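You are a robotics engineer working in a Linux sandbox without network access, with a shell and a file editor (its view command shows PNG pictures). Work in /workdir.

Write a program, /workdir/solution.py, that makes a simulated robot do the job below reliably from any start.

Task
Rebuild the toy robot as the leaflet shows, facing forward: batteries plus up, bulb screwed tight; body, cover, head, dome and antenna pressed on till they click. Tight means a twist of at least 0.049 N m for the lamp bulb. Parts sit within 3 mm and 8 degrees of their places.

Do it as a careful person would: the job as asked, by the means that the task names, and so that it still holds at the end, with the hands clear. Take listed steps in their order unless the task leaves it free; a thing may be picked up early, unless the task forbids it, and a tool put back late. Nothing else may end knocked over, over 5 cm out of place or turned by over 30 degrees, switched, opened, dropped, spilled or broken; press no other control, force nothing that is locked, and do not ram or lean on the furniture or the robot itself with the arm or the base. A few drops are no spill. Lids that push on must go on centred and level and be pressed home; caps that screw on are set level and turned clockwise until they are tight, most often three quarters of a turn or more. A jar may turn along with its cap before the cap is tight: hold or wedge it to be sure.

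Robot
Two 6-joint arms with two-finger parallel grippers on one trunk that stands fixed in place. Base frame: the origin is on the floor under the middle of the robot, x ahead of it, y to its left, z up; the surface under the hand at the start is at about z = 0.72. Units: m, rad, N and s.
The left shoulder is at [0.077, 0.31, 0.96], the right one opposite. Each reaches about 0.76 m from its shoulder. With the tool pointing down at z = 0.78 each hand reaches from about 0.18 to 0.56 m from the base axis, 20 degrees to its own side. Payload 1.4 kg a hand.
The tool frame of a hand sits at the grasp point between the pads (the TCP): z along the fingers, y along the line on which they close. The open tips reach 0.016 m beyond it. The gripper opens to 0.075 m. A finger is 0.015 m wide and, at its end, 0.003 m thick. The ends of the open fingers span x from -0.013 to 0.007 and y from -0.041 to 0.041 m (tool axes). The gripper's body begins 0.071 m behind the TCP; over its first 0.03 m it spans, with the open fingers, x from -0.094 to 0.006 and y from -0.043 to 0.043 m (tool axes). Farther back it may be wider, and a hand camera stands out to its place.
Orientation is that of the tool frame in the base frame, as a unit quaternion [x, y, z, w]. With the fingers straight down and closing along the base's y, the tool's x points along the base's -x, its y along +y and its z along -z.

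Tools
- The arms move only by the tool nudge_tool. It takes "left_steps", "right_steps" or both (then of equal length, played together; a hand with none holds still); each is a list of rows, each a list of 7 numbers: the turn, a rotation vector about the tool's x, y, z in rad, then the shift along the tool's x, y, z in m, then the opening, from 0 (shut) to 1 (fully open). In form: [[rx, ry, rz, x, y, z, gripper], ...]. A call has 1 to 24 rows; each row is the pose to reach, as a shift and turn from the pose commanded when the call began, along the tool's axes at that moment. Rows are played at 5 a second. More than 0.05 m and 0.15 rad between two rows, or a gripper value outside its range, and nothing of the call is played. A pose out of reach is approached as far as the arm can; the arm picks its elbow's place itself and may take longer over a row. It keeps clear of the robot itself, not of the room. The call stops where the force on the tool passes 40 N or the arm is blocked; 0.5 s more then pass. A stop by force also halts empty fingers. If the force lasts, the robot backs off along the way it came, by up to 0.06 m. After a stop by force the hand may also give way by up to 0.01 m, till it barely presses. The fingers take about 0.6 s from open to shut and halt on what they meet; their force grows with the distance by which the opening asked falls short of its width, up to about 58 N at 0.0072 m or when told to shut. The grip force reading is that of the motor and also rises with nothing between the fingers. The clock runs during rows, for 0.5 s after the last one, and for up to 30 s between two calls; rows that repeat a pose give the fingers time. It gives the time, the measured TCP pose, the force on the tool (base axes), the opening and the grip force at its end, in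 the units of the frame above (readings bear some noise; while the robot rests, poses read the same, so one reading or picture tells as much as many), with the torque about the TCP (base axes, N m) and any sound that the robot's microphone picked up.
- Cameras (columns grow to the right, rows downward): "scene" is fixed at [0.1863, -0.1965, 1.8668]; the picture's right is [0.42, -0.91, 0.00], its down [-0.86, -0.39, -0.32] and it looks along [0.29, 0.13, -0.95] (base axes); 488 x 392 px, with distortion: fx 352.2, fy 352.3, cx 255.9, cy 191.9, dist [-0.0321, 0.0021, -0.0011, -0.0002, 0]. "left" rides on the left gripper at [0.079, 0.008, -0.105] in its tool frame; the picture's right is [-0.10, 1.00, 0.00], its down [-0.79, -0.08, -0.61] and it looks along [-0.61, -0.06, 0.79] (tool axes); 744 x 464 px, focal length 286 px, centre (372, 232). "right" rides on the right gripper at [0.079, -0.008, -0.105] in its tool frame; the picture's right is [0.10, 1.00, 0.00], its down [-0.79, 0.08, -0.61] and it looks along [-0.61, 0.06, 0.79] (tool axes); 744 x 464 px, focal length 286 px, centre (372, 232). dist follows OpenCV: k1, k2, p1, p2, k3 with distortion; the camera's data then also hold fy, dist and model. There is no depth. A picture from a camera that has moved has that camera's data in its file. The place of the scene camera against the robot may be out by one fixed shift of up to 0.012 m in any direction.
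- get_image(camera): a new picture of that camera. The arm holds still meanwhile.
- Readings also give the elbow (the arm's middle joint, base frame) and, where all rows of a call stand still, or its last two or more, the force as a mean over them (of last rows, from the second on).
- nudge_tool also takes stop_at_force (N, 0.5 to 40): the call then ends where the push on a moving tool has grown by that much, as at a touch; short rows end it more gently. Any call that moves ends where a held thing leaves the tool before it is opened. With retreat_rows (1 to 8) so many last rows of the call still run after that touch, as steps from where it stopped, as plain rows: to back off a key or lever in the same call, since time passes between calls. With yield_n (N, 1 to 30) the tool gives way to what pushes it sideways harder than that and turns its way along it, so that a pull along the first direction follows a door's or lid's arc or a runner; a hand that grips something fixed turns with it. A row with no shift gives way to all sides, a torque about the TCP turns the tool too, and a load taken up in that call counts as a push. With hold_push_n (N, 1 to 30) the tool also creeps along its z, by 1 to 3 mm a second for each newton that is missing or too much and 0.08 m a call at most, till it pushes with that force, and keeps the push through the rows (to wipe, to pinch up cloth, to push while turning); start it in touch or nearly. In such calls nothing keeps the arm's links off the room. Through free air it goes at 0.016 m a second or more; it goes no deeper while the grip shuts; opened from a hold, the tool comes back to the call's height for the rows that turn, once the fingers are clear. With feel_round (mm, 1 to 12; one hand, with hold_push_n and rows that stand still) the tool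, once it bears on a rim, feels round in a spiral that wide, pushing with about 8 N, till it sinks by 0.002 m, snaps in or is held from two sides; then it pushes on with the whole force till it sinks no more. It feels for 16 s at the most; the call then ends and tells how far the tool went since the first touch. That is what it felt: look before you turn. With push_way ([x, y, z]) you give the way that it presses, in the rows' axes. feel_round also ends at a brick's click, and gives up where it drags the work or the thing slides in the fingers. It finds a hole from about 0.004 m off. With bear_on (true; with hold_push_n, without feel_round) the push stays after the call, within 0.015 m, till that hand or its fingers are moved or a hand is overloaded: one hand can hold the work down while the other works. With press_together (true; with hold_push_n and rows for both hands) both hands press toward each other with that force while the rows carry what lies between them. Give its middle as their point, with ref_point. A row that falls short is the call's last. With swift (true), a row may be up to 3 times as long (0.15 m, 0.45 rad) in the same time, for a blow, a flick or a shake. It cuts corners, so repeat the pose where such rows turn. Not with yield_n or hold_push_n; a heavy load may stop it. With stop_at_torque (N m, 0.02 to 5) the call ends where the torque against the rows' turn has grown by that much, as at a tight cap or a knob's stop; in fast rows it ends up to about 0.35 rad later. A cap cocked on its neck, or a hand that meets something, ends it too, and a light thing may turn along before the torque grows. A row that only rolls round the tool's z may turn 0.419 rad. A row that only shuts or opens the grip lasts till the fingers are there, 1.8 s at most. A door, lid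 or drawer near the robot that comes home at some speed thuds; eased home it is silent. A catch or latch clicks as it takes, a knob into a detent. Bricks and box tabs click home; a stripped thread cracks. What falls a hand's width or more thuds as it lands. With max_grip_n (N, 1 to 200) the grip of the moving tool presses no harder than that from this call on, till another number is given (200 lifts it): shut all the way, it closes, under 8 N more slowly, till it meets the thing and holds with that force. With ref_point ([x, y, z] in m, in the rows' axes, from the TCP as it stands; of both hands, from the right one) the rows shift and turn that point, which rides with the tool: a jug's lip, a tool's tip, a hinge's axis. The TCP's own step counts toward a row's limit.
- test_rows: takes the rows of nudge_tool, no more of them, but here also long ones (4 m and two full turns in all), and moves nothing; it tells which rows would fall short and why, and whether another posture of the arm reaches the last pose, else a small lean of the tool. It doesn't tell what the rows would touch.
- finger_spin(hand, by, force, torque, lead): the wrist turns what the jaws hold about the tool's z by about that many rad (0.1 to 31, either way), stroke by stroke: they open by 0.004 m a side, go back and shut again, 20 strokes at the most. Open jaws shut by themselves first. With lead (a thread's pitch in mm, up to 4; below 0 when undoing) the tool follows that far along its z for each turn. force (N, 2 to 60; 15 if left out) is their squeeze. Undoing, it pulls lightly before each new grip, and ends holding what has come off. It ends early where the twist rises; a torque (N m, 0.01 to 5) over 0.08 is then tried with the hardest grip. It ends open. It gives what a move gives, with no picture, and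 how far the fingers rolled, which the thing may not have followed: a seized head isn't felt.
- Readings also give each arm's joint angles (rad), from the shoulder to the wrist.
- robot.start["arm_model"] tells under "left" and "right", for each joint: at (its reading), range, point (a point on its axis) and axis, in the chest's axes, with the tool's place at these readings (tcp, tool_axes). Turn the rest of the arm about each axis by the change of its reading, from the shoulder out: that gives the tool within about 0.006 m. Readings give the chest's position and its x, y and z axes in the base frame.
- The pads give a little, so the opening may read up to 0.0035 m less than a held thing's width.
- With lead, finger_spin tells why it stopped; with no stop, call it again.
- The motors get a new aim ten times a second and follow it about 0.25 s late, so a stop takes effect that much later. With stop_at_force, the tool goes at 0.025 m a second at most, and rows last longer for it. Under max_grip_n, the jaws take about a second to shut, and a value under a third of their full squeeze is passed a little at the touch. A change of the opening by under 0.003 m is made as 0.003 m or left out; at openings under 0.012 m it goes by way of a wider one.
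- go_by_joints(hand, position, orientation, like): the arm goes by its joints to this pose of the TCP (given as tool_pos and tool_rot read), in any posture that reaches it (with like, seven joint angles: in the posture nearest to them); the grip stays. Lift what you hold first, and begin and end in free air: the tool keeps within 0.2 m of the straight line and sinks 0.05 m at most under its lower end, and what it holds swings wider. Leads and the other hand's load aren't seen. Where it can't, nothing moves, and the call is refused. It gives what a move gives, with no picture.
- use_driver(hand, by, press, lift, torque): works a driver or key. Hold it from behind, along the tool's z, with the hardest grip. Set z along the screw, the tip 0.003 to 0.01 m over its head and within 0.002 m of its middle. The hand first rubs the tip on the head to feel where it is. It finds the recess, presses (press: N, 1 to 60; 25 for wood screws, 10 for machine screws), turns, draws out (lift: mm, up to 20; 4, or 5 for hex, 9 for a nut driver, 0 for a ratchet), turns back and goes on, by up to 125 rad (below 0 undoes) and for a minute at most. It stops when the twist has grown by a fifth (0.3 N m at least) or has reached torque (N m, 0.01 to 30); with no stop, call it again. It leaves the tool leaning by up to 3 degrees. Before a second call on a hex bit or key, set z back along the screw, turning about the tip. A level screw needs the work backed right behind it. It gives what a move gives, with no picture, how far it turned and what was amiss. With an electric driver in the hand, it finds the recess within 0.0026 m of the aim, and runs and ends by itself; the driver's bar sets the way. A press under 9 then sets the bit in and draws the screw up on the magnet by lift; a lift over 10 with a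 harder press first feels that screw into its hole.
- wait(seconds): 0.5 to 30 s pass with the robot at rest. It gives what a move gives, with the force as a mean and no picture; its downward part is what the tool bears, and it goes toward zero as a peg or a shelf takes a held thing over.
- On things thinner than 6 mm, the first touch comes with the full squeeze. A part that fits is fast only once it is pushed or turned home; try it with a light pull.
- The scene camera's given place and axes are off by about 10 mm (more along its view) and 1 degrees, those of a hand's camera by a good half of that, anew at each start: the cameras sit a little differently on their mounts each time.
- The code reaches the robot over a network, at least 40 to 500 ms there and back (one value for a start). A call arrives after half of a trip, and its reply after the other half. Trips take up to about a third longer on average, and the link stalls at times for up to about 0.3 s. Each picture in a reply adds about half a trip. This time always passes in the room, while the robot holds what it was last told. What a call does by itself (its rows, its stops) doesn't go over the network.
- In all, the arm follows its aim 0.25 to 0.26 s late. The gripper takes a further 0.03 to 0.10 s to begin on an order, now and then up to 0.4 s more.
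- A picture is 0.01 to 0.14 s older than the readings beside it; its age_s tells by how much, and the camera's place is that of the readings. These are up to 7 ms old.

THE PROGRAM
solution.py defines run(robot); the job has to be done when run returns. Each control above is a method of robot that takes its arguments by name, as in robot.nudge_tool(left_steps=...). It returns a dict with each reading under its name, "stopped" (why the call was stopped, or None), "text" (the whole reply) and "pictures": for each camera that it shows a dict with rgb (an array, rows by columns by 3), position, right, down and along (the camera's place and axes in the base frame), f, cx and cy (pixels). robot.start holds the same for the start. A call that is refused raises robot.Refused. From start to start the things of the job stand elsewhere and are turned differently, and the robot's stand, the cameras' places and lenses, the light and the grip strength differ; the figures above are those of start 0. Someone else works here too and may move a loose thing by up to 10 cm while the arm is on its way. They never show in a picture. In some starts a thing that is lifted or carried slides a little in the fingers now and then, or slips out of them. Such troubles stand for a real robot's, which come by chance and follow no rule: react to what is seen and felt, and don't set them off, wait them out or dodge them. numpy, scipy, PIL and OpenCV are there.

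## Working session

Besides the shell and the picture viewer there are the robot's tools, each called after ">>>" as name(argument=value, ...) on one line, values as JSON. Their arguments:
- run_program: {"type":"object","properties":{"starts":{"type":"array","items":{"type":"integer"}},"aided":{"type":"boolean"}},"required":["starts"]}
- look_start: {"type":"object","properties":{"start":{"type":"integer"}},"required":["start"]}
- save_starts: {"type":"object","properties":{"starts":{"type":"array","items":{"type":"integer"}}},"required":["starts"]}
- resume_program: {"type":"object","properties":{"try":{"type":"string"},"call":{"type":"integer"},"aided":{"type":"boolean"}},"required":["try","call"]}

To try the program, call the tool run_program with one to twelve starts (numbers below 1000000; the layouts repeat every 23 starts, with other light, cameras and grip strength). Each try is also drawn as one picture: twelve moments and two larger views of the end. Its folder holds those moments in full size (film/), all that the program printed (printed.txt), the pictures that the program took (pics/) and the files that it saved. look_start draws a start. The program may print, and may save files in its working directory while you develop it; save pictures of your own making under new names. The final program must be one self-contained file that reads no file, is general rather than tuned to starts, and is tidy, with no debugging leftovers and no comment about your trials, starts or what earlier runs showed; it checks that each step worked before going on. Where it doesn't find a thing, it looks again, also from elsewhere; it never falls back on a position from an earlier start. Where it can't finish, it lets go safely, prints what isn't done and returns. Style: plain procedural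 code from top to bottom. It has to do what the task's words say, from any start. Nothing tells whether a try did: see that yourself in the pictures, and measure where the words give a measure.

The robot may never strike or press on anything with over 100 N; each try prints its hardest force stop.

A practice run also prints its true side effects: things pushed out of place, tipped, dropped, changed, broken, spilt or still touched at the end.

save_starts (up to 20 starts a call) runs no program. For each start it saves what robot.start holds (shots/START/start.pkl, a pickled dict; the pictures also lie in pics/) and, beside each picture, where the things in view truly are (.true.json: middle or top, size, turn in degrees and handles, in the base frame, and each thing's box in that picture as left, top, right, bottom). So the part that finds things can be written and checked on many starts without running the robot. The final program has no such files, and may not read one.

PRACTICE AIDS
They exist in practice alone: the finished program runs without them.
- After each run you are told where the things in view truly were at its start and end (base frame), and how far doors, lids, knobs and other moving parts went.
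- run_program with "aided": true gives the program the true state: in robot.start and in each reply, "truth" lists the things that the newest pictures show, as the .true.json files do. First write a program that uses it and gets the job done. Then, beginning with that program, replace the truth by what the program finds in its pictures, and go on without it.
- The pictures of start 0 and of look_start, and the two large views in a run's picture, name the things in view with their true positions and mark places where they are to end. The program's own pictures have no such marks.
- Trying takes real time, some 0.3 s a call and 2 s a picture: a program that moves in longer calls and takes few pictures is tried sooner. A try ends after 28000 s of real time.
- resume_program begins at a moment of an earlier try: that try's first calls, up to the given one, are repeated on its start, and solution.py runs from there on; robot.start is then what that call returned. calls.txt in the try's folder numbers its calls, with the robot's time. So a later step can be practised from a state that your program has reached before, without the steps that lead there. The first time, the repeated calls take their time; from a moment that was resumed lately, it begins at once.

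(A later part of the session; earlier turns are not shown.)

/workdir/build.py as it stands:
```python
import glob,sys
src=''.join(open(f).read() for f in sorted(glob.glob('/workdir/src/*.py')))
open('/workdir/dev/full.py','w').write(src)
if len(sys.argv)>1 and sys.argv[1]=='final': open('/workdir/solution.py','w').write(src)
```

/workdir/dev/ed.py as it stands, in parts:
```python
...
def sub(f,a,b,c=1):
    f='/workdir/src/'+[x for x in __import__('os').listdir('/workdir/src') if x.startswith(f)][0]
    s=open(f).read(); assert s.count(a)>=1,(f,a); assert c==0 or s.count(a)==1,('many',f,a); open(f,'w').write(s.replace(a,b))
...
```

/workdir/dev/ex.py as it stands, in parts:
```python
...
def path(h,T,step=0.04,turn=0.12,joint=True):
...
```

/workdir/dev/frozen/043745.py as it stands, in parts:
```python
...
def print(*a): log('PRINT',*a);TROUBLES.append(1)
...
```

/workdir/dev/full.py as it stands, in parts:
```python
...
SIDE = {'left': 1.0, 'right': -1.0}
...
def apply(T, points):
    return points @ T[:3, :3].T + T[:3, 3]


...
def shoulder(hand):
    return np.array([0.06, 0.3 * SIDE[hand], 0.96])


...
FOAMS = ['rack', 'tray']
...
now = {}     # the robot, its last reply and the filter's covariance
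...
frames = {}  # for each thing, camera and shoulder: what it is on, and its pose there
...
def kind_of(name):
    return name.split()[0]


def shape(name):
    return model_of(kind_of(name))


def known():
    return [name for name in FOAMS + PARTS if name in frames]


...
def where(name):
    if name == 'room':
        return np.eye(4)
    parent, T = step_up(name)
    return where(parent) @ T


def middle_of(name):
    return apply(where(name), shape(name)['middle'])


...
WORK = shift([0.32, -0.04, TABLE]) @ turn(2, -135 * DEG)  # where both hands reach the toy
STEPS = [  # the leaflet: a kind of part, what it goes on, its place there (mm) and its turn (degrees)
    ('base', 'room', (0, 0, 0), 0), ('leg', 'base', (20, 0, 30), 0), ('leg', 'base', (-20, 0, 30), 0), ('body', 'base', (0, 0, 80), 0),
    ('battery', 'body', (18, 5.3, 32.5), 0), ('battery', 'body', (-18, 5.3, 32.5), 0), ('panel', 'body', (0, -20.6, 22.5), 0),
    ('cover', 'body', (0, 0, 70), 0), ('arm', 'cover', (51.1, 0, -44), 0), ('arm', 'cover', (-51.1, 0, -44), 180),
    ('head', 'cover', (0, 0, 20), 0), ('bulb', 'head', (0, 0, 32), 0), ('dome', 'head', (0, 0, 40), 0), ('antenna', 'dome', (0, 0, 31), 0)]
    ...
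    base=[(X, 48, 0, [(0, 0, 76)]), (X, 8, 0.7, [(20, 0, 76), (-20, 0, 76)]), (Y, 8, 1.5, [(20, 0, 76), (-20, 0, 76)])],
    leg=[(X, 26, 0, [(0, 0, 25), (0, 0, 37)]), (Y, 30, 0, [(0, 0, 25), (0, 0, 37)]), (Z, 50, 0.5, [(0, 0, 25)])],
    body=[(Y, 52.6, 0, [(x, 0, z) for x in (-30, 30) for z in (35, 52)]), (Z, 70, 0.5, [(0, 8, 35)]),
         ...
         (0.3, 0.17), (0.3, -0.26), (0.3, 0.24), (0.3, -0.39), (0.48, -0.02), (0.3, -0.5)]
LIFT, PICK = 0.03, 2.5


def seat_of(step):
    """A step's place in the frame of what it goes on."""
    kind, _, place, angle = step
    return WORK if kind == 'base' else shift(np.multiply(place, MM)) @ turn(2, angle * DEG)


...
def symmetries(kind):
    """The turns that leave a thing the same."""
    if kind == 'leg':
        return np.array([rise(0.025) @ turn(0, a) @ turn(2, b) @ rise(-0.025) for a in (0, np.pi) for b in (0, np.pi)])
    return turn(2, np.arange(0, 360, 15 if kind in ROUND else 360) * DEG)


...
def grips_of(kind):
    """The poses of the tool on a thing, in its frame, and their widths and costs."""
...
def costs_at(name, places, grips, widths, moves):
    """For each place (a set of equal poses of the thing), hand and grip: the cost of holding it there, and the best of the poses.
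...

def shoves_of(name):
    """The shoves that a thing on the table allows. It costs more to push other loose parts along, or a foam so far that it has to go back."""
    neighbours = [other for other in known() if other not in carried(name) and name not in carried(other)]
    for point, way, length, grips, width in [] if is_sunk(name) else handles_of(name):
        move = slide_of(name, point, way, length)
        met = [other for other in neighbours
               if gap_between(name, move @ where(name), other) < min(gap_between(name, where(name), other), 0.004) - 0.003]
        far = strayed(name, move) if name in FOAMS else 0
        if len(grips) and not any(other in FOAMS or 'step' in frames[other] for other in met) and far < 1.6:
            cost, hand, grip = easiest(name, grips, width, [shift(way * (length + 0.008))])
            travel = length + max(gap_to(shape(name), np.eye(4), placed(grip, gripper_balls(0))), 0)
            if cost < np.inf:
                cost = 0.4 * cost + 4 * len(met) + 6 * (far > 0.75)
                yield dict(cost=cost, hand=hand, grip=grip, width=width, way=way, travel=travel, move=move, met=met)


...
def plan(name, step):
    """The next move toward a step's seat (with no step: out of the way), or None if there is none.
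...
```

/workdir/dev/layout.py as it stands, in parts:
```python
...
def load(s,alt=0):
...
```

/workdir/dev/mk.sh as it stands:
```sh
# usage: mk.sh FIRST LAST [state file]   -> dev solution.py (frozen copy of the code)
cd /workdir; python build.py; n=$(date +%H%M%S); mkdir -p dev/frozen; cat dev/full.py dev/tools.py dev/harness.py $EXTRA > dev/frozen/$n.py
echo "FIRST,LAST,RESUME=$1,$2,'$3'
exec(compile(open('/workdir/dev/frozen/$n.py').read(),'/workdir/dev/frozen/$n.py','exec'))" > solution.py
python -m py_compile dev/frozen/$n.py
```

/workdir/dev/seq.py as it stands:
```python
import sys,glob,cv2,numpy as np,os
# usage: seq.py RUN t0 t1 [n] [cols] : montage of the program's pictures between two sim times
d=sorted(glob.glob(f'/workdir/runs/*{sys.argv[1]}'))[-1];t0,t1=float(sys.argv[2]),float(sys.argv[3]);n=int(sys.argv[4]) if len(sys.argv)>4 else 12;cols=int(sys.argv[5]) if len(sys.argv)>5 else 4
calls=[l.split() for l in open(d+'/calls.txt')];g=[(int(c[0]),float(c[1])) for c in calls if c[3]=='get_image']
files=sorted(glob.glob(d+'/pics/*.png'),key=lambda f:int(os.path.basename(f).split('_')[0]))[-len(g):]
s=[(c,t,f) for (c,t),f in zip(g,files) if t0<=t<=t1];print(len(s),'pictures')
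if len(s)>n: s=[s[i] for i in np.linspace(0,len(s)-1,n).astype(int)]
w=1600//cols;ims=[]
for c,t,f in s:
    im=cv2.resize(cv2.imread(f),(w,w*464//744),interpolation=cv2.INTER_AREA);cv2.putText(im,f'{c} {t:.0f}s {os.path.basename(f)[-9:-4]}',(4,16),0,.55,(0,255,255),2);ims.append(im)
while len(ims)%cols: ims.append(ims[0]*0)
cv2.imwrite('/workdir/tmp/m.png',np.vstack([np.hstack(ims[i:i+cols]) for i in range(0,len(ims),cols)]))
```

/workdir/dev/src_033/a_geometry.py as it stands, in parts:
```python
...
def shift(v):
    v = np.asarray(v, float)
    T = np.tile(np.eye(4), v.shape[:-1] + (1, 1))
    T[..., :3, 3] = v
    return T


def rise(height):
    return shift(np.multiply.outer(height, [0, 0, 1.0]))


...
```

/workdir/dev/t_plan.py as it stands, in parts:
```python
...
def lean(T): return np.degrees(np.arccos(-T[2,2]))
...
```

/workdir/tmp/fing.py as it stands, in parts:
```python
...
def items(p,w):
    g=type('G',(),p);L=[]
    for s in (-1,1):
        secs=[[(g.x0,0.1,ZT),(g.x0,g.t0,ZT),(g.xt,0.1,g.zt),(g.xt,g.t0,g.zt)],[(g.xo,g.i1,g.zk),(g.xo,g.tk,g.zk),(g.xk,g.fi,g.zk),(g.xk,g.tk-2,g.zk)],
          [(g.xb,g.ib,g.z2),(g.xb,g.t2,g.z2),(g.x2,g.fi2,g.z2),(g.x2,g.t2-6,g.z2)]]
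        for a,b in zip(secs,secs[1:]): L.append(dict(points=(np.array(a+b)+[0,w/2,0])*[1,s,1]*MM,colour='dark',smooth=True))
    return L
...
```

```bash
cd /workdir; export OMP_NUM_THREADS=1 OPENBLAS_NUM_THREADS=1; cp solution.py tmp/keep_solution.py; python build.py; cmp solution.py dev/solution_033.py; cat dev/layout.py | head -50; python - <<'E'
import json,glob
for f in sorted(glob.glob('/workdir/shots/17/pics/*scene*.true.json'))+sorted(glob.glob('/workdir/shots/17/*scene*.true.json')):
    d=json.load(open(f))
    for t in (d if isinstance(d,list) else d.get('things',d)): print({k:v for k,v in t.items() if k!='box'})
E
(time ERR=1 SEED=1 ONLY=leg timeout 200 python dev/t_plan.py 17 17 17 17 17 17) 2>&1 | cut -c1-400 & (ERR=1 SEED=2 ONLY=leg timeout 200 python dev/t_plan.py 17 17 17 17 17 17 | cut -c1-400); wait
```

```text
"""puts the true layout of a saved start into the filter (exec'd after full.py, tools.py)"""
import json,glob
from fake import Fake
AXES={(0, 'antenna'): 155, (0, 'bulb'): 179, (1, 'antenna'): 89, (1, 'bulb'): 217, (1, 'dome'): 1, (2, 'antenna'): 199, (2, 'bulb'): 37, (3, 'antenna'): 41, (3, 'bulb'): 218, (3, 'dome'): -115, (4, 'antenna'): 257, (4, 'bulb'): 300, (5, 'antenna'): 282, (5, 'bulb'): -96, (6, 'antenna'): 248, (6, 'bulb'): 266, (6, 'dome'): -35, (7, 'antenna'): -98, (7, 'bulb'): 24, (7, 'dome'): -23, (8, 'antenna'): 261, (8, 'bulb'): 311, (8, 'dome'): -81, (9, 'antenna'): 251, (9, 'dome'): 166, (10, 'antenna'): 267, (10, 'dome'): 12, (11, 'antenna'): 199, (11, 'bulb'): 111, (12, 'antenna'): 215, (12, 'bulb'): -91, (13, 'antenna'): 112, (13, 'bulb'): 117, (13, 'dome'): 39, (14, 'antenna'): 66, (14, 'bulb'): -3, (15, 'antenna'): 200, (15, 'bulb'): -105, (15, 'dome'): -76, (16, 'antenna'): 58, (16, 'bulb'): 252, (16, 'dome'): -36, (17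, 'antenna'): 175, (17, 'bulb'): 152, (18, 'antenna'): 354, (18, 'bulb'): 222, (19, 'antenna'): -112, (19, 'bulb'): 183, (20, 'antenna'): 261, (20, 'dome'): -41, (21, 'antenna'): 274, (21, 'bulb'): 212, (21, 'dome'): -35, (22, 'antenna'): 109, (22, 'dome'): -40}
def true_pose(kind,c,yaw,tilt,alt=0):
    m=model_of(kind)
    if tilt<3: R=turn(2,yaw*DEG)
    elif kind in ROUND: R=turn(2,(yaw+180*alt)*DEG)@turn(0,tilt*DEG)
    elif kind=='leg': R=turn(2,yaw*DEG)@turn(0 if c[2]-0.72>0.014 else 1,np.pi/2)
    else: R=turn(2,yaw*DEG)@turn(0,tilt*DEG)
    T=shift(c)@R@shift(-m['middle'])
    low=apply(T,m['corners'])[:,2].min()
    return rise(max(0,TABLE-low))@T
def load(s,alt=0):
    begin(Fake(globals(),s));now.pop('shop',None);T={}
    for f in glob.glob(f'/workdir/shots/{s}/pics/*.true.json'):
        d=json.load(open(f)); d=d if isinstance(d,list) else d['things']
        for t in d: T[t['name'],tuple(t['centre'])]=t
    for k,c,yaw,tilt in truth_list(T.values()):
        n=[p for p in PARTS if kind_of(p)==k and p not in frames]
        if k in ROUND: yaw=AXES.get((s%23,k),yaw+180)+90
        if n: enter(n[0],'room',true_pose(k,c,yaw,tilt,alt),spread(.1,.1))
    if s%23==22: enter('bulb','room',true_pose('bulb',np.array([.659,-.334,.727]),76+90,90),spread(.1,.1))
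    if s%23==20: enter('bulb','room',true_pose('bulb',np.array([.487,-.305,.742]),0,0),spread(.1,.1))
    for kept,foam,b in BERTHS:
        if kept in frames: enter(foam,'room',where(kept)@shift(np.multiply(b,-MM)),spread(.1,.1)); frames[foam]['pose'][2,3]=TABLE
    now['shop']=where('rack')
{'name': 'track base', 'centre': [0.645, -0.076, 0.767], 'size': [0.12, 0.116, 0.094], 'yaw': 163.0, 'tilt': 0, 'foot_top_z': [0.72, 0.814]}
{'name': 'robot leg', 'centre': [0.698, 0.159, 0.733], 'size': [0.026, 0.03, 0.05], 'yaw': -170.0, 'tilt': 90, 'foot_top_z': [0.72, 0.746]}
{'name': 'robot leg', 'centre': [0.545, 0.146, 0.761], 'size': [0.026, 0.03, 0.05], 'yaw': 15.0, 'tilt': 0, 'foot_top_z': [0.736, 0.786]}
{'name': 'battery', 'centre': [0.52, 0.25, 0.744], 'size': [0.014, 0.014, 0.049], 'yaw': 154.0, 'tilt': 0, 'foot_top_z': [0.72, 0.769]}
{'name': 'battery', 'centre': [0.482, 0.149, 0.748], 'size': [0.014, 0.014, 0.049], 'yaw': -95.0, 'tilt': 0, 'foot_top_z': [0.724, 0.773]}
{'name': 'dial panel', 'centre': [0.475, 0.078, 0.754], 'size': [0.05, 0.004, 0.061], 'yaw': -95.0, 'tilt': 0, 'foot_top_z': [0.724, 0.785]}
{'name': 'robot arm', 'centre': [0.614, -0.219, 0.779], 'size': [0.04, 0.026, 0.076], 'yaw': -92.0, 'tilt': 2, 'foot_top_z': [0.74, 0.818]}
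{'name': 'robot arm', 'centre': [0.611, -0.324, 0.779], 'size': [0.04, 0.026, 0.076], 'yaw': -92.0, 'tilt': 2, 'foot_top_z': [0.74, 0.818]}
{'name': 'robot body', 'centre': [0.625, 0.073, 0.762], 'size': [0.078, 0.053, 0.075], 'yaw': 9.0, 'tilt': 90, 'foot_top_z': [0.736, 0.789]}
{'name': 'shoulder cover', 'centre': [0.546, -0.251, 0.751], 'size': [0.126, 0.053, 0.03], 'yaw': -92.0, 'tilt': 0, 'foot_top_z': [0.736, 0.766]}
{'name': 'robot head', 'centre': [0.54, -0.351, 0.757], 'size': [0.056, 0.044, 0.043], 'yaw': -2.0, 'tilt': 0, 'foot_top_z': [0.736, 0.779]}
{'name': 'lamp bulb', 'centre': [0.482, -0.446, 0.727], 'size': [0.015, 0.015, 0.029], 'yaw': -28.0, 'tilt': 90, 'foot_top_z': [0.72, 0.735]}
{'name': 'lamp dome', 'centre': [0.459, -0.196, 0.755], 'size': [0.04, 0.04, 0.039], 'yaw': 161.0, 'tilt': 0, 'foot_top_z': [0.736, 0.775]}
{'name': 'antenna', 'centre': [0.454, -0.407, 0.726], 'size': [0.012, 0.012, 0.048], 'yaw': -5.0, 'tilt': 90, 'foot_top_z': [0.72, 0.732]}
{'name': 'red price sign', 'centre': [0.29, -0.8, 0.737], 'size': [0.054, 0.026, 0.034], 'yaw': -90.0, 'tilt': 0, 'foot_top_z': [0.72, 0.754]}
{'name': 'green size sign', 'centre': [0.37, -0.8, 0.737], 'size': [0.054, 0.026, 0.034], 'yaw': -90.0, 'tilt': 0, 'foot_top_z': [0.72, 0.754]}
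17 [ 1. 11.] [1. 1.] cpu15 leg 0.0 l30:8>8 | leg PARK body 2.5 l30:45>45 {}
17 [-9. -1.] [-1. -5.] cpu15 leg 0.0 l30:8>8 | leg PARK body 2.1 l30:38>52 {}
17 [-15.  11.] [-1.  0.] cpu2 leg 0.0 l30:8>8 | leg 4.1 l30:38>52 {}
17 [ 4. -6.] [0. 2.] cpu15 leg 0.1 l30:15>15 | leg PARK body 2.5 l30:45>45 {}
17 [16.  9.] [0. 1.] cpu15 leg 0.1 l30:15>15 | leg PARK body 2.5 l30:45>45 {}
17 [-15.  -0.] [1. 2.] cpu15 leg 0.0 l30:8>8 | leg PARK body 1.9 l30:38>52 {}

real	1m19.969s
user	1m17.266s
sys	0m1.706s
17 [-10.  -5.] [ 3. -1.] cpu15 leg 0.0 l30:8>8 | leg PARK body 2.2 l30:38>52 {}
17 [-3.  3.] [-2.  2.] cpu16 leg 0.0 l30:8>8 | leg PARK body 2.5 l30:45>45 {}
17 [-17.  -9.] [ 2. -1.] cpu16 leg 0.0 l30:8>8 | leg PARK body 2.1 l30:38>52 {}
17 [14. -0.] [3. 3.] cpu15 leg 0.1 l30:15>15 | leg PARK body 2.6 l30:45>45 {}
17 [4. 6.] [-0. -6.] cpu15 leg 0.1 l30:15>15 | leg PARK body 2.5 l30:45>45 {}
17 [19.  6.] [-3. -2.] cpu15 leg 0.1 l30:15>15 | leg PARK body 2.8 l30:45>45 {}
```

>>> save_starts(starts=[316])

```text
shots/316: start.pkl, pics/000_scene.true.json, pics/000_right.true.json, pics/000_left.true.json
```

```bash
cd /workdir; python - <<'E'
import cv2,glob,numpy as np
fs=sorted(glob.glob('runs/033_start316/film/*.png'))
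ims=[]
for f in fs:
    im=cv2.imread(f);h,w=im.shape[:2]
    c=im[int(.2*h):int(.68*h),int(.25*w):int(.62*w)]
    c=cv2.resize(c,(400,416),interpolation=cv2.INTER_CUBIC);cv2.putText(c,f[-10:-4],(4,16),0,.6,(0,255,255),2);ims.append(c)
print(h,w)
cv2.imwrite('tmp/m1.png',np.vstack([np.hstack(ims[i:i+4]) for i in (0,4,8)]))
E
python dev/seq.py 033_start316 150 470 25 5; cp tmp/m.png tmp/m2.png
```

```text
400 640
35 pictures
```

View /workdir/tmp/m1.png

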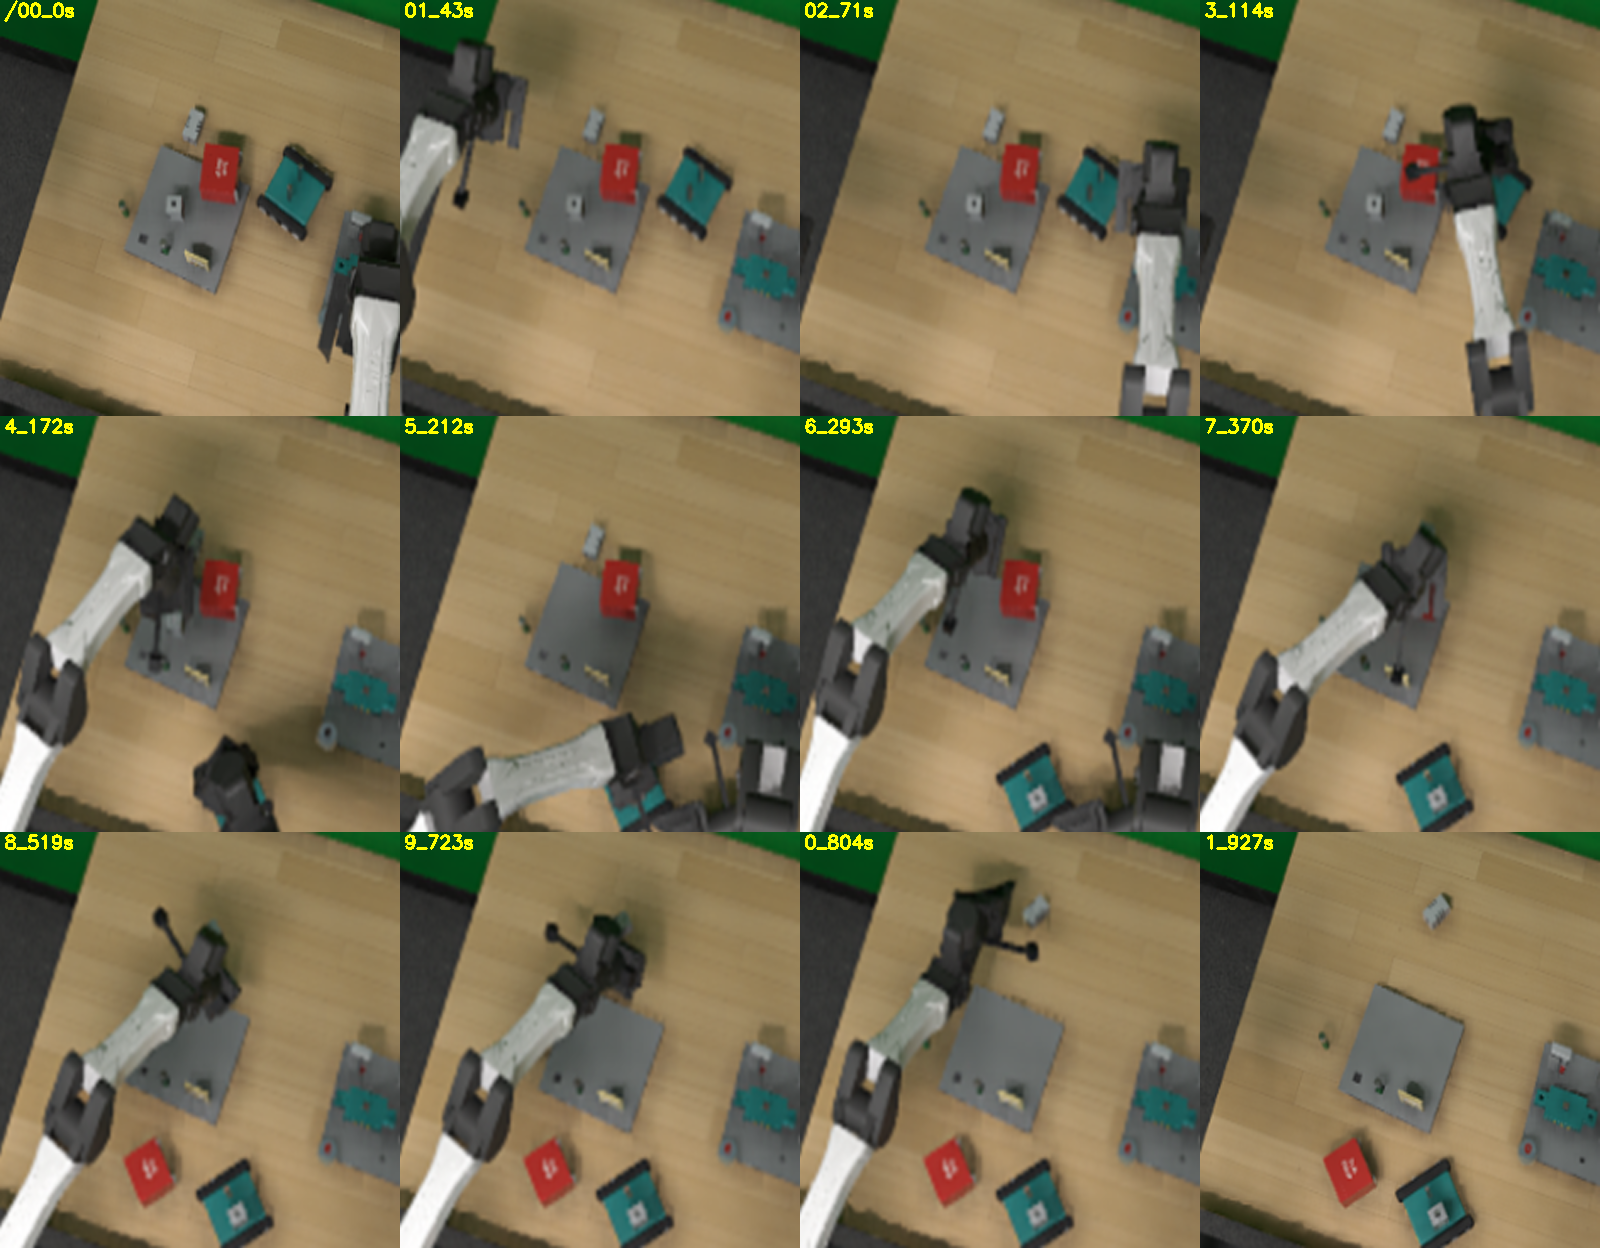

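View /workdir/tmp/m2.png

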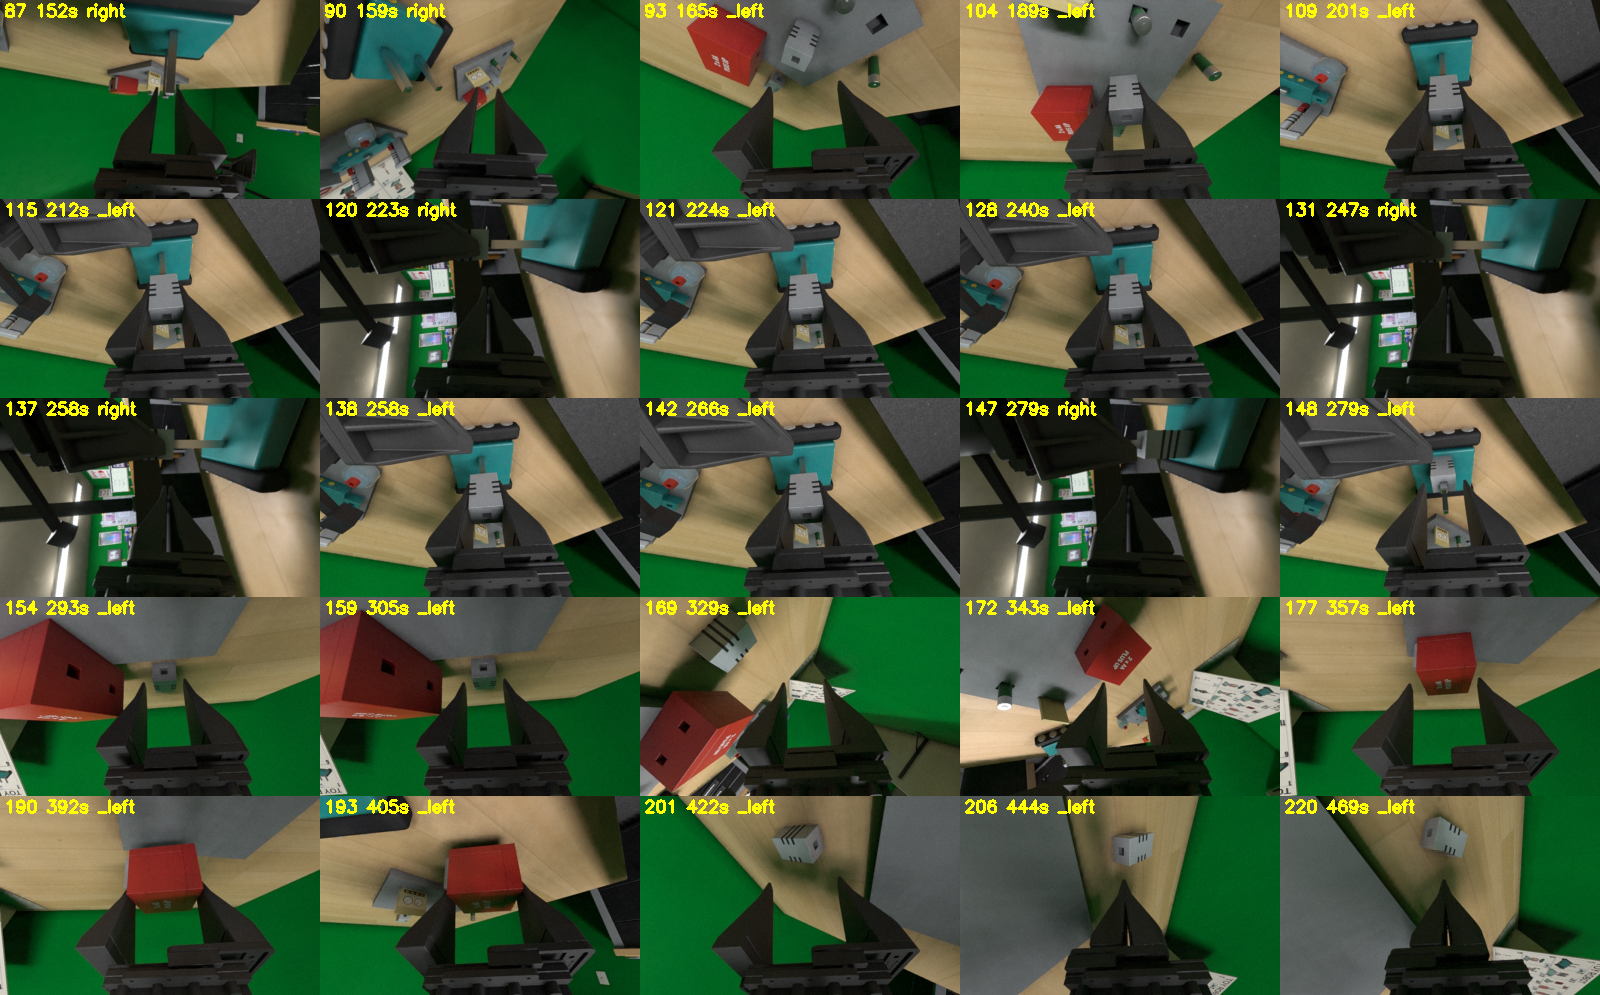

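```bash
cd /workdir; export OMP_NUM_THREADS=1 OPENBLAS_NUM_THREADS=1; grep -n "def leeway" -A8 src/*.py; grep -n "def joints_for" -A10 src/*.py;  grep -n "def backward" -A25 src/*.py; grep -n "^LIMITS\|^RANGE" src/*.py;  (for d in 0.025 0.035; do DX=$d ONLY=leg python dev/t_plan.py 17 | cut -c1-500; done) & (for d in 0.045 0.06; do DX=$d ONLY=leg python dev/t_plan.py 17 | cut -c1-500; done); wait
```

```text
src/a_geometry.py:152:def leeway(q):
src/a_geometry.py-153-    """How far (rad) the joints keep from their ends; below 0 is out of reach."""
src/a_geometry.py-154-    return np.minimum(q - LOWEST, HIGHEST - q).min(-1)
src/a_geometry.py-155-
src/a_geometry.py-156-
src/a_geometry.py-157-def own_weight(q, weights=((14, 1, (0, 0, 0.17)), (12, 2, (0.16, 0, 0.05)), (4, 4, (0, 0, 0)), (7, 5, (0, 0, -0.07)))):
src/a_geometry.py-158-    """About the torque (N m) on each joint from the arm's weight, or from given weights (N, link, place on it)."""
src/a_geometry.py-159-    frames, torque = link_poses('left', q), np.zeros(q.shape)
src/a_geometry.py-160-    for weight, link, middle in weights:
src/d_world.py:186:def joints_for(hand, T):
src/d_world.py-187-    """The joint readings at which the tool truly has these poses."""
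src/d_world.py-188-    q = backward(hand, inv(where(hand + ' shoulder')) @ T)
src/d_world.py-189-    return q - joint_error(hand, q)
src/a_geometry.py:135:def backward(hand, T):
src/a_geometry.py-136-    """The joint angles for tool poses. The farther one is out of reach, the farther the elbow comes out beyond its range."""
src/a_geometry.py-137-    upper, fore, kink, wrist = 0.264, np.hypot(0.245, 0.06), np.arctan2(0.06, 0.245), 0.074
src/a_geometry.py-138-    x, y, z = np.moveaxis(T[..., :3, 3] - T[..., :3, :3] @ WRIST_TO_TOOL - shoulder(hand), -1, 0)
src/a_geometry.py-139-    swing = np.arctan2(y, x)
src/a_geometry.py-140-    R = turn(2, -swing) @ T
src/a_geometry.py-141-    pitch = np.arctan2(-R[..., 0, 2], -R[..., 2, 2])
src/a_geometry.py-142-    side = -np.arcsin(np.clip(R[..., 1, 2], -1, 1))
src/a_geometry.py-143-    R = turn(0, side) @ turn(1, -pitch) @ R
src/a_geometry.py-144-    out, up = np.hypot(x, y) - 0.02 + wrist * np.sin(pitch), z + wrist * np.cos(pitch)
src/a_geometry.py-145-    cosine = (out ** 2 + up ** 2 - upper ** 2 - fore ** 2) / (2 * upper * fore)
src/a_geometry.py-146-    bend = np.arccos(np.clip(cosine, -1, 1))
src/a_geometry.py-147-    lean = np.arctan2(out, up) - np.arctan2(fore * np.sin(bend), upper + fore * np.cos(bend))
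src/a_geometry.py-148-    elbow = bend + kink - 1.3 * np.maximum(cosine - 1, 0)
src/a_geometry.py-149-    return np.stack([swing, lean, elbow, pitch + np.pi - lean - bend - kink, side, np.arctan2(R[..., 0, 1], R[..., 1, 1])], -1)
src/a_geometry.py-150-
src/a_geometry.py-151-
src/a_geometry.py-152-def leeway(q):
src/a_geometry.py-153-    """How far (rad) the joints keep from their ends; below 0 is out of reach."""
src/a_geometry.py-154-    return np.minimum(q - LOWEST, HIGHEST - q).min(-1)
src/a_geometry.py-155-
src/a_geometry.py-156-
src/a_geometry.py-157-def own_weight(q, weights=((14, 1, (0, 0, 0.17)), (12, 2, (0.16, 0, 0.05)), (4, 4, (0, 0, 0)), (7, 5, (0, 0, -0.07)))):
src/a_geometry.py-158-    """About the torque (N m) on each joint from the arm's weight, or from given weights (N, link, place on it)."""
src/a_geometry.py-159-    frames, torque = link_poses('left', q), np.zeros(q.shape)
src/a_geometry.py-160-    for weight, link, middle in weights:
17 [25.  0.] [ 0. -0.] cpu24 leg 0.1 l30:15>15 | leg PARK body PUSH leg 1 [-0.2  1. ] c0.3 2.5 l30:45>45 {}
17 [35.  0.] [ 0. -0.] cpu24 leg 0.3 l30:23>23 | leg PARK body PUSH leg 1 [-0.2  1. ] c0.3 2.5 l30:45>45 {}
17 [45.  0.] [ 0. -0.] cpu50 leg 0.3 l30:23>23 | leg PUSH leg 1 [1.  0.2] c0.8 PUSH leg 1 [ 1.  -0.1] c0.4 PUSH tray [-0.1 -1. ] c0.2 PUSH leg 1 [ 0.9 -0.3] c0.5 AWK NONE {'tray': 22}
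17 [60.  0.] [ 0. -0.] cpu43 leg 0.4 l30:23>23 | leg PUSH leg 1 [1.  0.2] c0.8 PUSH leg 1 [ 1.  -0.1] c0.4 PUSH tray [-0.1 -1. ] c0.2 AWK NONE {'tray': 22}
```

```bash
cd /workdir; export OMP_NUM_THREADS=1 OPENBLAS_NUM_THREADS=1; cat > dev/t_far.py <<'E'
import sys
src=open('/workdir/dev/t_plan.py').read().split("if __name__")[0];exec(src)
load(17)
legs=sorted([n for n in known() if kind_of(n)=='leg'],key=lambda n:middle_of(n)[0]);n=legs[1]
frames['base']['pose']=WORK;frames['base']['step']=STEPS[0];frames[legs[0]]['pose']=WORK@seat_of(STEPS[1]);frames[legs[0]]['step']=STEPS[1]
frames['body']['pose']=shift([-.29,.06,-.016])@where('body')
P={x:where(x) for x in known() if x not in('base','body',legs[0])};shop=now['shop']
g,w,e=grips_of('leg')
for mode in sys.argv[1:]:
  for dx in (0,.015,.025,.035,.05,.07,.09,.11,.13):
    for x in P: frames[x]['pose']=shift([dx,0,0])@P[x] if (mode!='alone' or x==n) else P[x]
    if mode=='bare':
        for x in P:
            if x!=n: frames[x]['pose']=rise(1)@P[x]
    o=''
    for awk in (False,True):
        frames[n]['awkward']=awk
        c=costs_at(n,(where(n)@symmetries('leg'))[None],g,w,[rise(LIFT)]);ok=np.isfinite(c[0][0,0])
        L=[lean(where(n)@symmetries('leg')[k]@gg) for k,gg in zip(c[1][0,0][ok],g[ok])]
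        p=plan(n,STEPS[2]);o+=f" awk{awk:d}: {ok.sum()} grips lean {np.unique(np.round(L)).astype(int)} plan {p and round(float(p['cost']),1)}"
    print(mode,dx,np.round(middle_of(n),3),o,flush=True)
E
python dev/t_far.py all bare & python dev/t_far.py alone > tmp/o2; wait; cat tmp/o2; grep -n "LOWEST\|HIGHEST" src/a_geometry.py | head -3; cat src/e_room.py | sed -n 1,75p
```

```text
all 0 [0.7  0.16 0.73]  awk0: 8 grips lean [38 45] plan 2.5 awk1: 18 grips lean [38 45] plan 2.5
all 0.015 [0.71 0.16 0.73]  awk0: 2 grips lean [45] plan 2.6 awk1: 4 grips lean [45] plan 2.6
all 0.025 [0.72 0.16 0.73]  awk0: 0 grips lean [] plan None awk1: 2 grips lean [45] plan 6.2
all 0.035 [0.73 0.16 0.73]  awk0: 0 grips lean [] plan None awk1: 0 grips lean [] plan None
all 0.05 [0.75 0.16 0.73]  awk0: 0 grips lean [] plan None awk1: 0 grips lean [] plan None
all 0.07 [0.77 0.16 0.73]  awk0: 0 grips lean [] plan None awk1: 0 grips lean [] plan None
all 0.09 [0.79 0.16 0.73]  awk0: 0 grips lean [] plan None awk1: 0 grips lean [] plan None
all 0.11 [0.81 0.16 0.73]  awk0: 0 grips lean [] plan None awk1: 0 grips lean [] plan None
all 0.13 [0.83 0.16 0.73]  awk0: 0 grips lean [] plan None awk1: 0 grips lean [] plan None
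bare 0 [0.7  0.16 0.73]  awk0: 32 grips lean [38 45] plan 1.6 awk1: 40 grips lean [38 45] plan 1.6
bare 0.015 [0.71 0.16 0.73]  awk0: 12 grips lean [45] plan 1.7 awk1: 14 grips lean [45] plan 1.7
bare 0.025 [0.72 0.16 0.73]  awk0: 2 grips lean [45] plan 2.9 awk1: 4 grips lean [45] plan 2.7
bare 0.035 [0.73 0.16 0.73]  awk0: 0 grips lean [] plan None awk1: 0 grips lean [] plan None
bare 0.05 [0.75 0.16 0.73]  awk0: 0 grips lean [] plan None awk1: 0 grips lean [] plan None
bare 0.07 [0.77 0.16 0.73]  awk0: 0 grips lean [] plan None awk1: 0 grips lean [] plan None
bare 0.09 [0.79 0.16 0.73]  awk0: 0 grips lean [] plan None awk1: 0 grips lean [] plan None
bare 0.11 [0.81 0.16 0.73]  awk0: 0 grips lean [] plan None awk1: 0 grips lean [] plan None
bare 0.13 [0.83 0.16 0.73]  awk0: 0 grips lean [] plan None awk1: 0 grips lean [] plan None
alone 0 [0.7  0.16 0.73]  awk0: 8 grips lean [38 45] plan 2.5 awk1: 18 grips lean [38 45] plan 2.5
alone 0.015 [0.71 0.16 0.73]  awk0: 2 grips lean [45] plan 2.6 awk1: 4 grips lean [45] plan 2.6
alone 0.025 [0.72 0.16 0.73]  awk0: 0 grips lean [] plan None awk1: 2 grips lean [45] plan 6.2
alone 0.035 [0.73 0.16 0.73]  awk0: 0 grips lean [] plan None awk1: 0 grips lean [] plan None
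alone 0.05 [0.75 0.16 0.73]  awk0: 0 grips lean [] plan None awk1: 0 grips lean [] plan None
alone 0.07 [0.77 0.16 0.73]  awk0: 0 grips lean [] plan None awk1: 0 grips lean [] plan None
alone 0.09 [0.79 0.16 0.73]  awk0: 0 grips lean [] plan None awk1: 0 grips lean [] plan None
alone 0.11 [0.81 0.16 0.73]  awk0: 0 grips lean [] plan None awk1: 0 grips lean [] plan None
alone 0.13 [0.83 0.16 0.73]  awk0: 0 grips lean [] plan None awk1: 0 grips lean [] plan None
108:LOWEST = np.array([-1.32, -1.536, 0.5, -1.536, -1.536, -2.059])
109:HIGHEST = np.array([1.32, 2.059, 3.054, 1.536, 1.536, 2.059])
154:    return np.minimum(q - LOWEST, HIGHEST - q).min(-1)


# ---------------------------------------------------------------- Keeping clear of things

AMPLE = 0.03
APART = 0.01  # more room between the two arms
PLATE = (0.16, 0.86)  # how far forward and up the plate goes on which the arms stand
CHANCE = np.random.default_rng(1)


@functools.cache
def gripper_balls(opening):
    """Balls (x, y, z, radius) that fill the fingers and then the gripper's body and camera, for an opening in mm."""
    balls = []
    for z, count in ((13.5, 4), (9.5, 5), (5, 5), (0, 5), (-6, 5), (-13, 5), (-22, 4), (-32, 4), (-44, 3), (-57, 4)):
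        x, inner, outer = np.reshape([np.interp(-z, -FINGER[:, 0], column) for column in FINGER[:, 1:].T], (2, 3)).T
        radius = (outer - inner) / 2
        ends = np.c_[x + radius * BOTH, inner + radius + opening / 2, [z, z], radius]
        balls += [ball * [1, s, 1, 1] for ball in np.linspace(*ends, count) for s in BOTH]
    balls += [(x, y, -77, 16) for x in (-80, -56, -32, -8) for y in (-34, -12, 12, 34)]
    balls += [(x, y, -60, 8) for x in (-84, -68) for y in np.linspace(-1, 1, 6) * max(30, opening / 2 + 13)]
    balls += [(-44, 0, z, 34) for z in (-110, -140, -170)] + [(0, 0, -105, 15), (25, 0, -108, 15), (52, 0, -112, 16), (88, 0, -116, 24)]
    return np.array(balls) * MM


def depth_of(kind, grips):
    """How far back from each grip the fingers are clear of the thing."""
    model = model_of(kind)
    x, _, z, _ = np.moveaxis(placed(inv(grips), np.pad(np.vstack([model['skin'][:150, :3], model['corners']]), ((0, 0), (0, 1)))), -1, 0)
    return np.where(x < 9 * MM, 15 * MM + np.minimum(x + 7 * MM, 0) - z, 0).max(-1)


def back_of(kind, grips):
    """From how far back the hand sets out for each grip."""
    return np.maximum(depth_of(kind, grips) + 0.012, 0.03)


def placed(T, balls):
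    points = balls[:, :3] @ np.swapaxes(T[..., :3, :3], -1, -2) + T[..., None, :3, 3]
    return np.concatenate([points, np.broadcast_to(balls[:, 3:], points.shape[:-1] + (1,))], -1)


def thing_balls(name):
    points = np.vstack([shape(name)['skin'][:60, :3], shape(name)['corners'][::len(shape(name)['corners']) // 24 + 1]])
    return np.c_[points, np.zeros(len(points))]


def hand_balls(hand):
    """The gripper and what it holds, in the tool's frame."""
    load = [placed(frames[name]['pose'], thing_balls(name)) for name in riding(hand)]
    return np.vstack([gripper_balls(round(arms[hand]['width'] / MM))] + load)


def arm_balls(hand, q):
    links = link_poses(hand, q + joint_error(hand, q))
    elbow, wrist, last = (links[i][..., :3, 3] for i in (2, 3, 4))
    points = np.stack([elbow + (wrist - elbow) * k / 4 for k in range(5)] + [last], -2)
    motors = placed(links[3], np.array([(60, 0, -40, 30)]) * MM), placed(links[4], np.array([(70, 0, -5, 36)]) * MM)
    return np.concatenate([np.concatenate([points, np.full(points.shape[:-1] + (1,), 0.045)], -1), *motors], -2)


def all_balls(hand, q):
    return np.concatenate([placed(tool_at(hand, q), hand_balls(hand)), arm_balls(hand, q)], -2)


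def gap_to(model, T, balls):
    """The least distance from each set of balls to a model at T, up to an ample one."""
    flat, prisms = balls.reshape(-1, 4), model['prisms'].T[..., None]
    points, gap = T[:3, :3].T @ flat[:, :3].T + inv(T)[:3, 3:], np.full(len(flat), AMPLE)
    low, high = model['corners'].min(0)[:, None], model['corners'].max(0)[:, None]
    near = np.flatnonzero(np.maximum(low - points, points - high).max(0) < flat[:, 3] + AMPLE)
    x, y, z = np.abs(points[:, None, near] - prisms[:3]) - prisms[3:6]
    side = np.sqrt(np.maximum(x, 0) ** 2 + np.maximum(y, 0) ** 2) + np.minimum(np.maximum(x, y), 0) - prisms[6]
    distance = np.sqrt(np.maximum(side, 0) ** 2 + np.maximum(z, 0) ** 2) + np.minimum(np.maximum(side, z), 0)
    gap[near] = np.minimum(AMPLE, distance.min(0) - flat[near, 3])
```

```bash
cd /workdir; export OMP_NUM_THREADS=1 OPENBLAS_NUM_THREADS=1
python - <<'E'
import sys;sys.path.insert(0,'/workdir/dev')
from ed import *
sub('h',"""(Y, 30, 0, [(0, 0, 25), (0, 0, 37)]), (Z, 50, 0.5, [(0, 0, 25)])],""",
"""(Y, 30, 0, [(0, 0, 25), (0, 0, 37)]), (Z, 50, 0.5, [(0, 0, 25)]),
         (X, 26, 1.2, [(0, 9, 44)]), (Y, 30, 1.2, [(7, 0, 44)])],""")
sub('h','''def shoves_of(name):
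''','''def stretch_to(point):
    """How far out a point on the table is from the nearer shoulder."""
    return min(np.linalg.norm((point - shoulder(hand))[:2]) for hand in SIDE)


def shoves_of(name):
''')
sub('h','''        if len(grips) and not any(other in FOAMS or 'step' in frames[other] for other in met) and far < 1.6:
''','''        kept = stretch_to(apply(move, middle_of(name))) < max(stretch_to(middle_of(name)), FARTHEST)
        if len(grips) and kept and not any(other in FOAMS or 'step' in frames[other] for other in met) and far < 1.6:
''')
sub('h',"LIFT, PICK = 0.03, 2.5\n","LIFT, PICK = 0.03, 2.5\nFARTHEST = 0.62  # from a shoulder: no shove may take a thing farther out\n")
E
python build.py; python dev/t_far.py all & python dev/t_far.py bare > tmp/o2; wait; cat tmp/o2; sed -n 1,211p src/f_motion.py | grep -n "def glide" -A22; grep -n "def bring" -A22 src/f_motion.py; grep -n "def claim" -A14 src/*.py
```

```text
all 0 [0.7  0.16 0.73]  awk0: 17 grips lean [38 45] plan 2.5 awk1: 29 grips lean [38 45] plan 2.5
all 0.015 [0.71 0.16 0.73]  awk0: 6 grips lean [45] plan 2.6 awk1: 9 grips lean [45] plan 2.6
all 0.025 [0.72 0.16 0.73]  awk0: 4 grips lean [45] plan 3.0 awk1: 7 grips lean [45] plan 3.0
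all 0.035 [0.73 0.16 0.73]  awk0: 0 grips lean [] plan None awk1: 1 grips lean [45] plan 4.4
all 0.05 [0.75 0.16 0.73]  awk0: 0 grips lean [] plan None awk1: 0 grips lean [] plan None
all 0.07 [0.77 0.16 0.73]  awk0: 0 grips lean [] plan None awk1: 0 grips lean [] plan None
all 0.09 [0.79 0.16 0.73]  awk0: 0 grips lean [] plan None awk1: 0 grips lean [] plan None
all 0.11 [0.81 0.16 0.73]  awk0: 0 grips lean [] plan None awk1: 0 grips lean [] plan None
all 0.13 [0.83 0.16 0.73]  awk0: 0 grips lean [] plan None awk1: 0 grips lean [] plan None
bare 0 [0.7  0.16 0.73]  awk0: 49 grips lean [38 45 52] plan 1.6 awk1: 59 grips lean [38 45 52] plan 1.6
bare 0.015 [0.71 0.16 0.73]  awk0: 24 grips lean [45 52] plan 1.7 awk1: 27 grips lean [45 52] plan 1.7
bare 0.025 [0.72 0.16 0.73]  awk0: 10 grips lean [45 52] plan 2.9 awk1: 14 grips lean [45 52] plan 2.7
bare 0.035 [0.73 0.16 0.73]  awk0: 3 grips lean [52] plan 3.2 awk1: 4 grips lean [45 52] plan 3.2
bare 0.05 [0.75 0.16 0.73]  awk0: 3 grips lean [52] plan 3.6 awk1: 3 grips lean [52] plan 3.6
bare 0.07 [0.77 0.16 0.73]  awk0: 0 grips lean [] plan None awk1: 0 grips lean [] plan None
bare 0.09 [0.79 0.16 0.73]  awk0: 0 grips lean [] plan None awk1: 0 grips lean [] plan None
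bare 0.11 [0.81 0.16 0.73]  awk0: 0 grips lean [] plan None awk1: 0 grips lean [] plan None
bare 0.13 [0.83 0.16 0.73]  awk0: 0 grips lean [] plan None awk1: 0 grips lean [] plan None
70:def glide(hand, T, pace=0.008, opening=None, **options):
71-    """Moves the tool in a straight line, by so much a row."""
72-    start = where(hand)
73-    change = untwist(inv(start) @ T)
74-    count = int(max(np.linalg.norm(change[3:]), 0.1 * np.linalg.norm(change[:3])) / pace) + 2
75-    way = joints_for(hand, np.array([start @ twist(change * (k + 1) / count) for k in range(count)]))
76-    if leeway(way).min() < -0.02:
77-        raise RuntimeError(f'a pose is out of the {hand} arm\'s reach')
78-    follow(hand, way, opening, **options)
79-
80-
81-def swing(hand, tools, **options):
82-    """Moves the tool through a row of poses, as far along it as the joints reach."""
83-    way = joints_for(hand, tools)
84-    follow(hand, way[:np.argmax(np.r_[1, leeway(way[1:]), -1] < 0)], **options)
85-
86-
87-def passable(hand, way, then):
88-    """Asks the robot whether an arm could go this way, and then the other arm that, without meeting each other or its body."""
89-    way, other = way[np.linspace(len(way) - 1, 0, min(len(way), 20)).astype(int)[::-1]], OTHER[hand]
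90-    rows = {hand + '_steps': rows_for(hand, [*way] + [way[-1]] * len(then)), other + '_steps': rows_for(other, [arms[other]['aim']] * len(way) + [*then])}
91-    return 'would meet' not in now['robot'].test_rows(**rows)['text']
92-
173:def bring(hand, T, point, degrees, millimetres, tries=5):
174-    """Brings the tool and one of its points this near to a pose."""
175-    weight = 1 / np.sqrt(np.diag(spread(degrees, millimetres)))
176-    if np.linalg.norm(miss_of(hand, T, point)[3:]) > 0.007:
177-        glide(hand, T, 0.005)
178-    for _ in range(tries):
179-        if np.linalg.norm(weight * miss_of(hand, T, point)) > 1:
180-            inch(hand, weight * miss_of(hand, T, point), weight[:, None] * point_rates(hand, point))
181-
182-
183-def dip(hand, point, depth):
184-    """Lowers or raises a point of the tool by the shoulder alone. The other joints stick, so it keeps its line."""
185-    only, step = np.eye(6)[1], -depth / point_rates(hand, point)[5, 1]
186-    lead = at_rest(hand) + only * np.sign(step) * (leads(hand, arms[hand]['q'])[1] + arms[hand]['drag'][int(step > 0)])
187-    play(hand, [lead + only * step * share for share in (0, 0.25, 0.5, 0.75, 1, 1, 1)] + [at_rest(hand) + only * step])
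188-
189-
190-def press(hand, point, force, sway=0.0):
191-    """Bears straight down with a point of the tool, each joint leading by as much as it will give, and may sway round (both in N)."""
192-    give, friction = point_rates(hand, point)[3:] / STIFFNESS, leads(hand, arms[hand]['q'])[1]
193-    aim = at_rest(hand) - force * give[2] - friction * np.tanh(force * give[2] / 0.015)
194-    sides = sway * np.array([(np.cos(a), np.sin(a)) for a in np.arange(12) * np.pi / 5]) @ give[:2]
195-    circle = aim + sides + FRICTION * np.tanh(sides / 0.004) if sway else []
src/f_motion.py:124:def claim(hand, *tools):
src/f_motion.py-125-    """Notes where a hand is about to work, and sends the other arm home if that stands close to there."""
src/f_motion.py-126-    q, other = joints_for(hand, np.array(tools)), OTHER[hand]
src/f_motion.py-127-    now.update(trying=[(hand, q[0])], worker=hand)
src/f_motion.py-128-    if gap_to_arm(other, arms[other]['q'], all_balls(hand, q)).min() < 0.028:
src/f_motion.py-129-        go(other, home(other), beside=[])
src/f_motion.py-130-
src/f_motion.py-131-
src/f_motion.py-132-def set_jaws(hand, opening, **options):
src/f_motion.py-133-    play(hand, [arms[hand]['aim']], opening, **options)
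src/f_motion.py-134-
src/f_motion.py-135-
src/f_motion.py-136-def relax(hand):
src/f_motion.py-137-    """Takes the strain off the joints where they stand. After a click it bears down a little, so as not to pull the catch open."""
src/f_motion.py-138-    give = point_rates(hand, TIPS)[5] / STIFFNESS
```

```bash
cd /workdir; bash dev/mk.sh 0 2; cat solution.py; cat dev/lg.sh
```

```text
FIRST,LAST,RESUME=0,2,''
exec(compile(open('/workdir/dev/frozen/083436.py').read(),'/workdir/dev/frozen/083436.py','exec'))
# usage: lg.sh RUN FROMSTEP TOSTEP [extra grep -v patterns]
d=$(ls -d /workdir/runs/*$1 | tail -1)
sed -n "/STEP $2 /,/STEP $(($3+1)) /p" $d/log.txt | grep -v -e ' look:' -e 'glide:' -e 'aim_camera' -e 'every row is in' -e 'lead_in $' -e ' inspect [a-z]' -e 'take_hold [a-z]' -e 'put_in[ :]' -e 'let_go [a-z]' -e 'put_down[ :]' ${4:+-e "$4"} ${5:+-e "$5"} | sed -e 's/ [0-9]*s\] */] /' -e 's/look_at_toy: //' | cut -c1-${W:-150}
```

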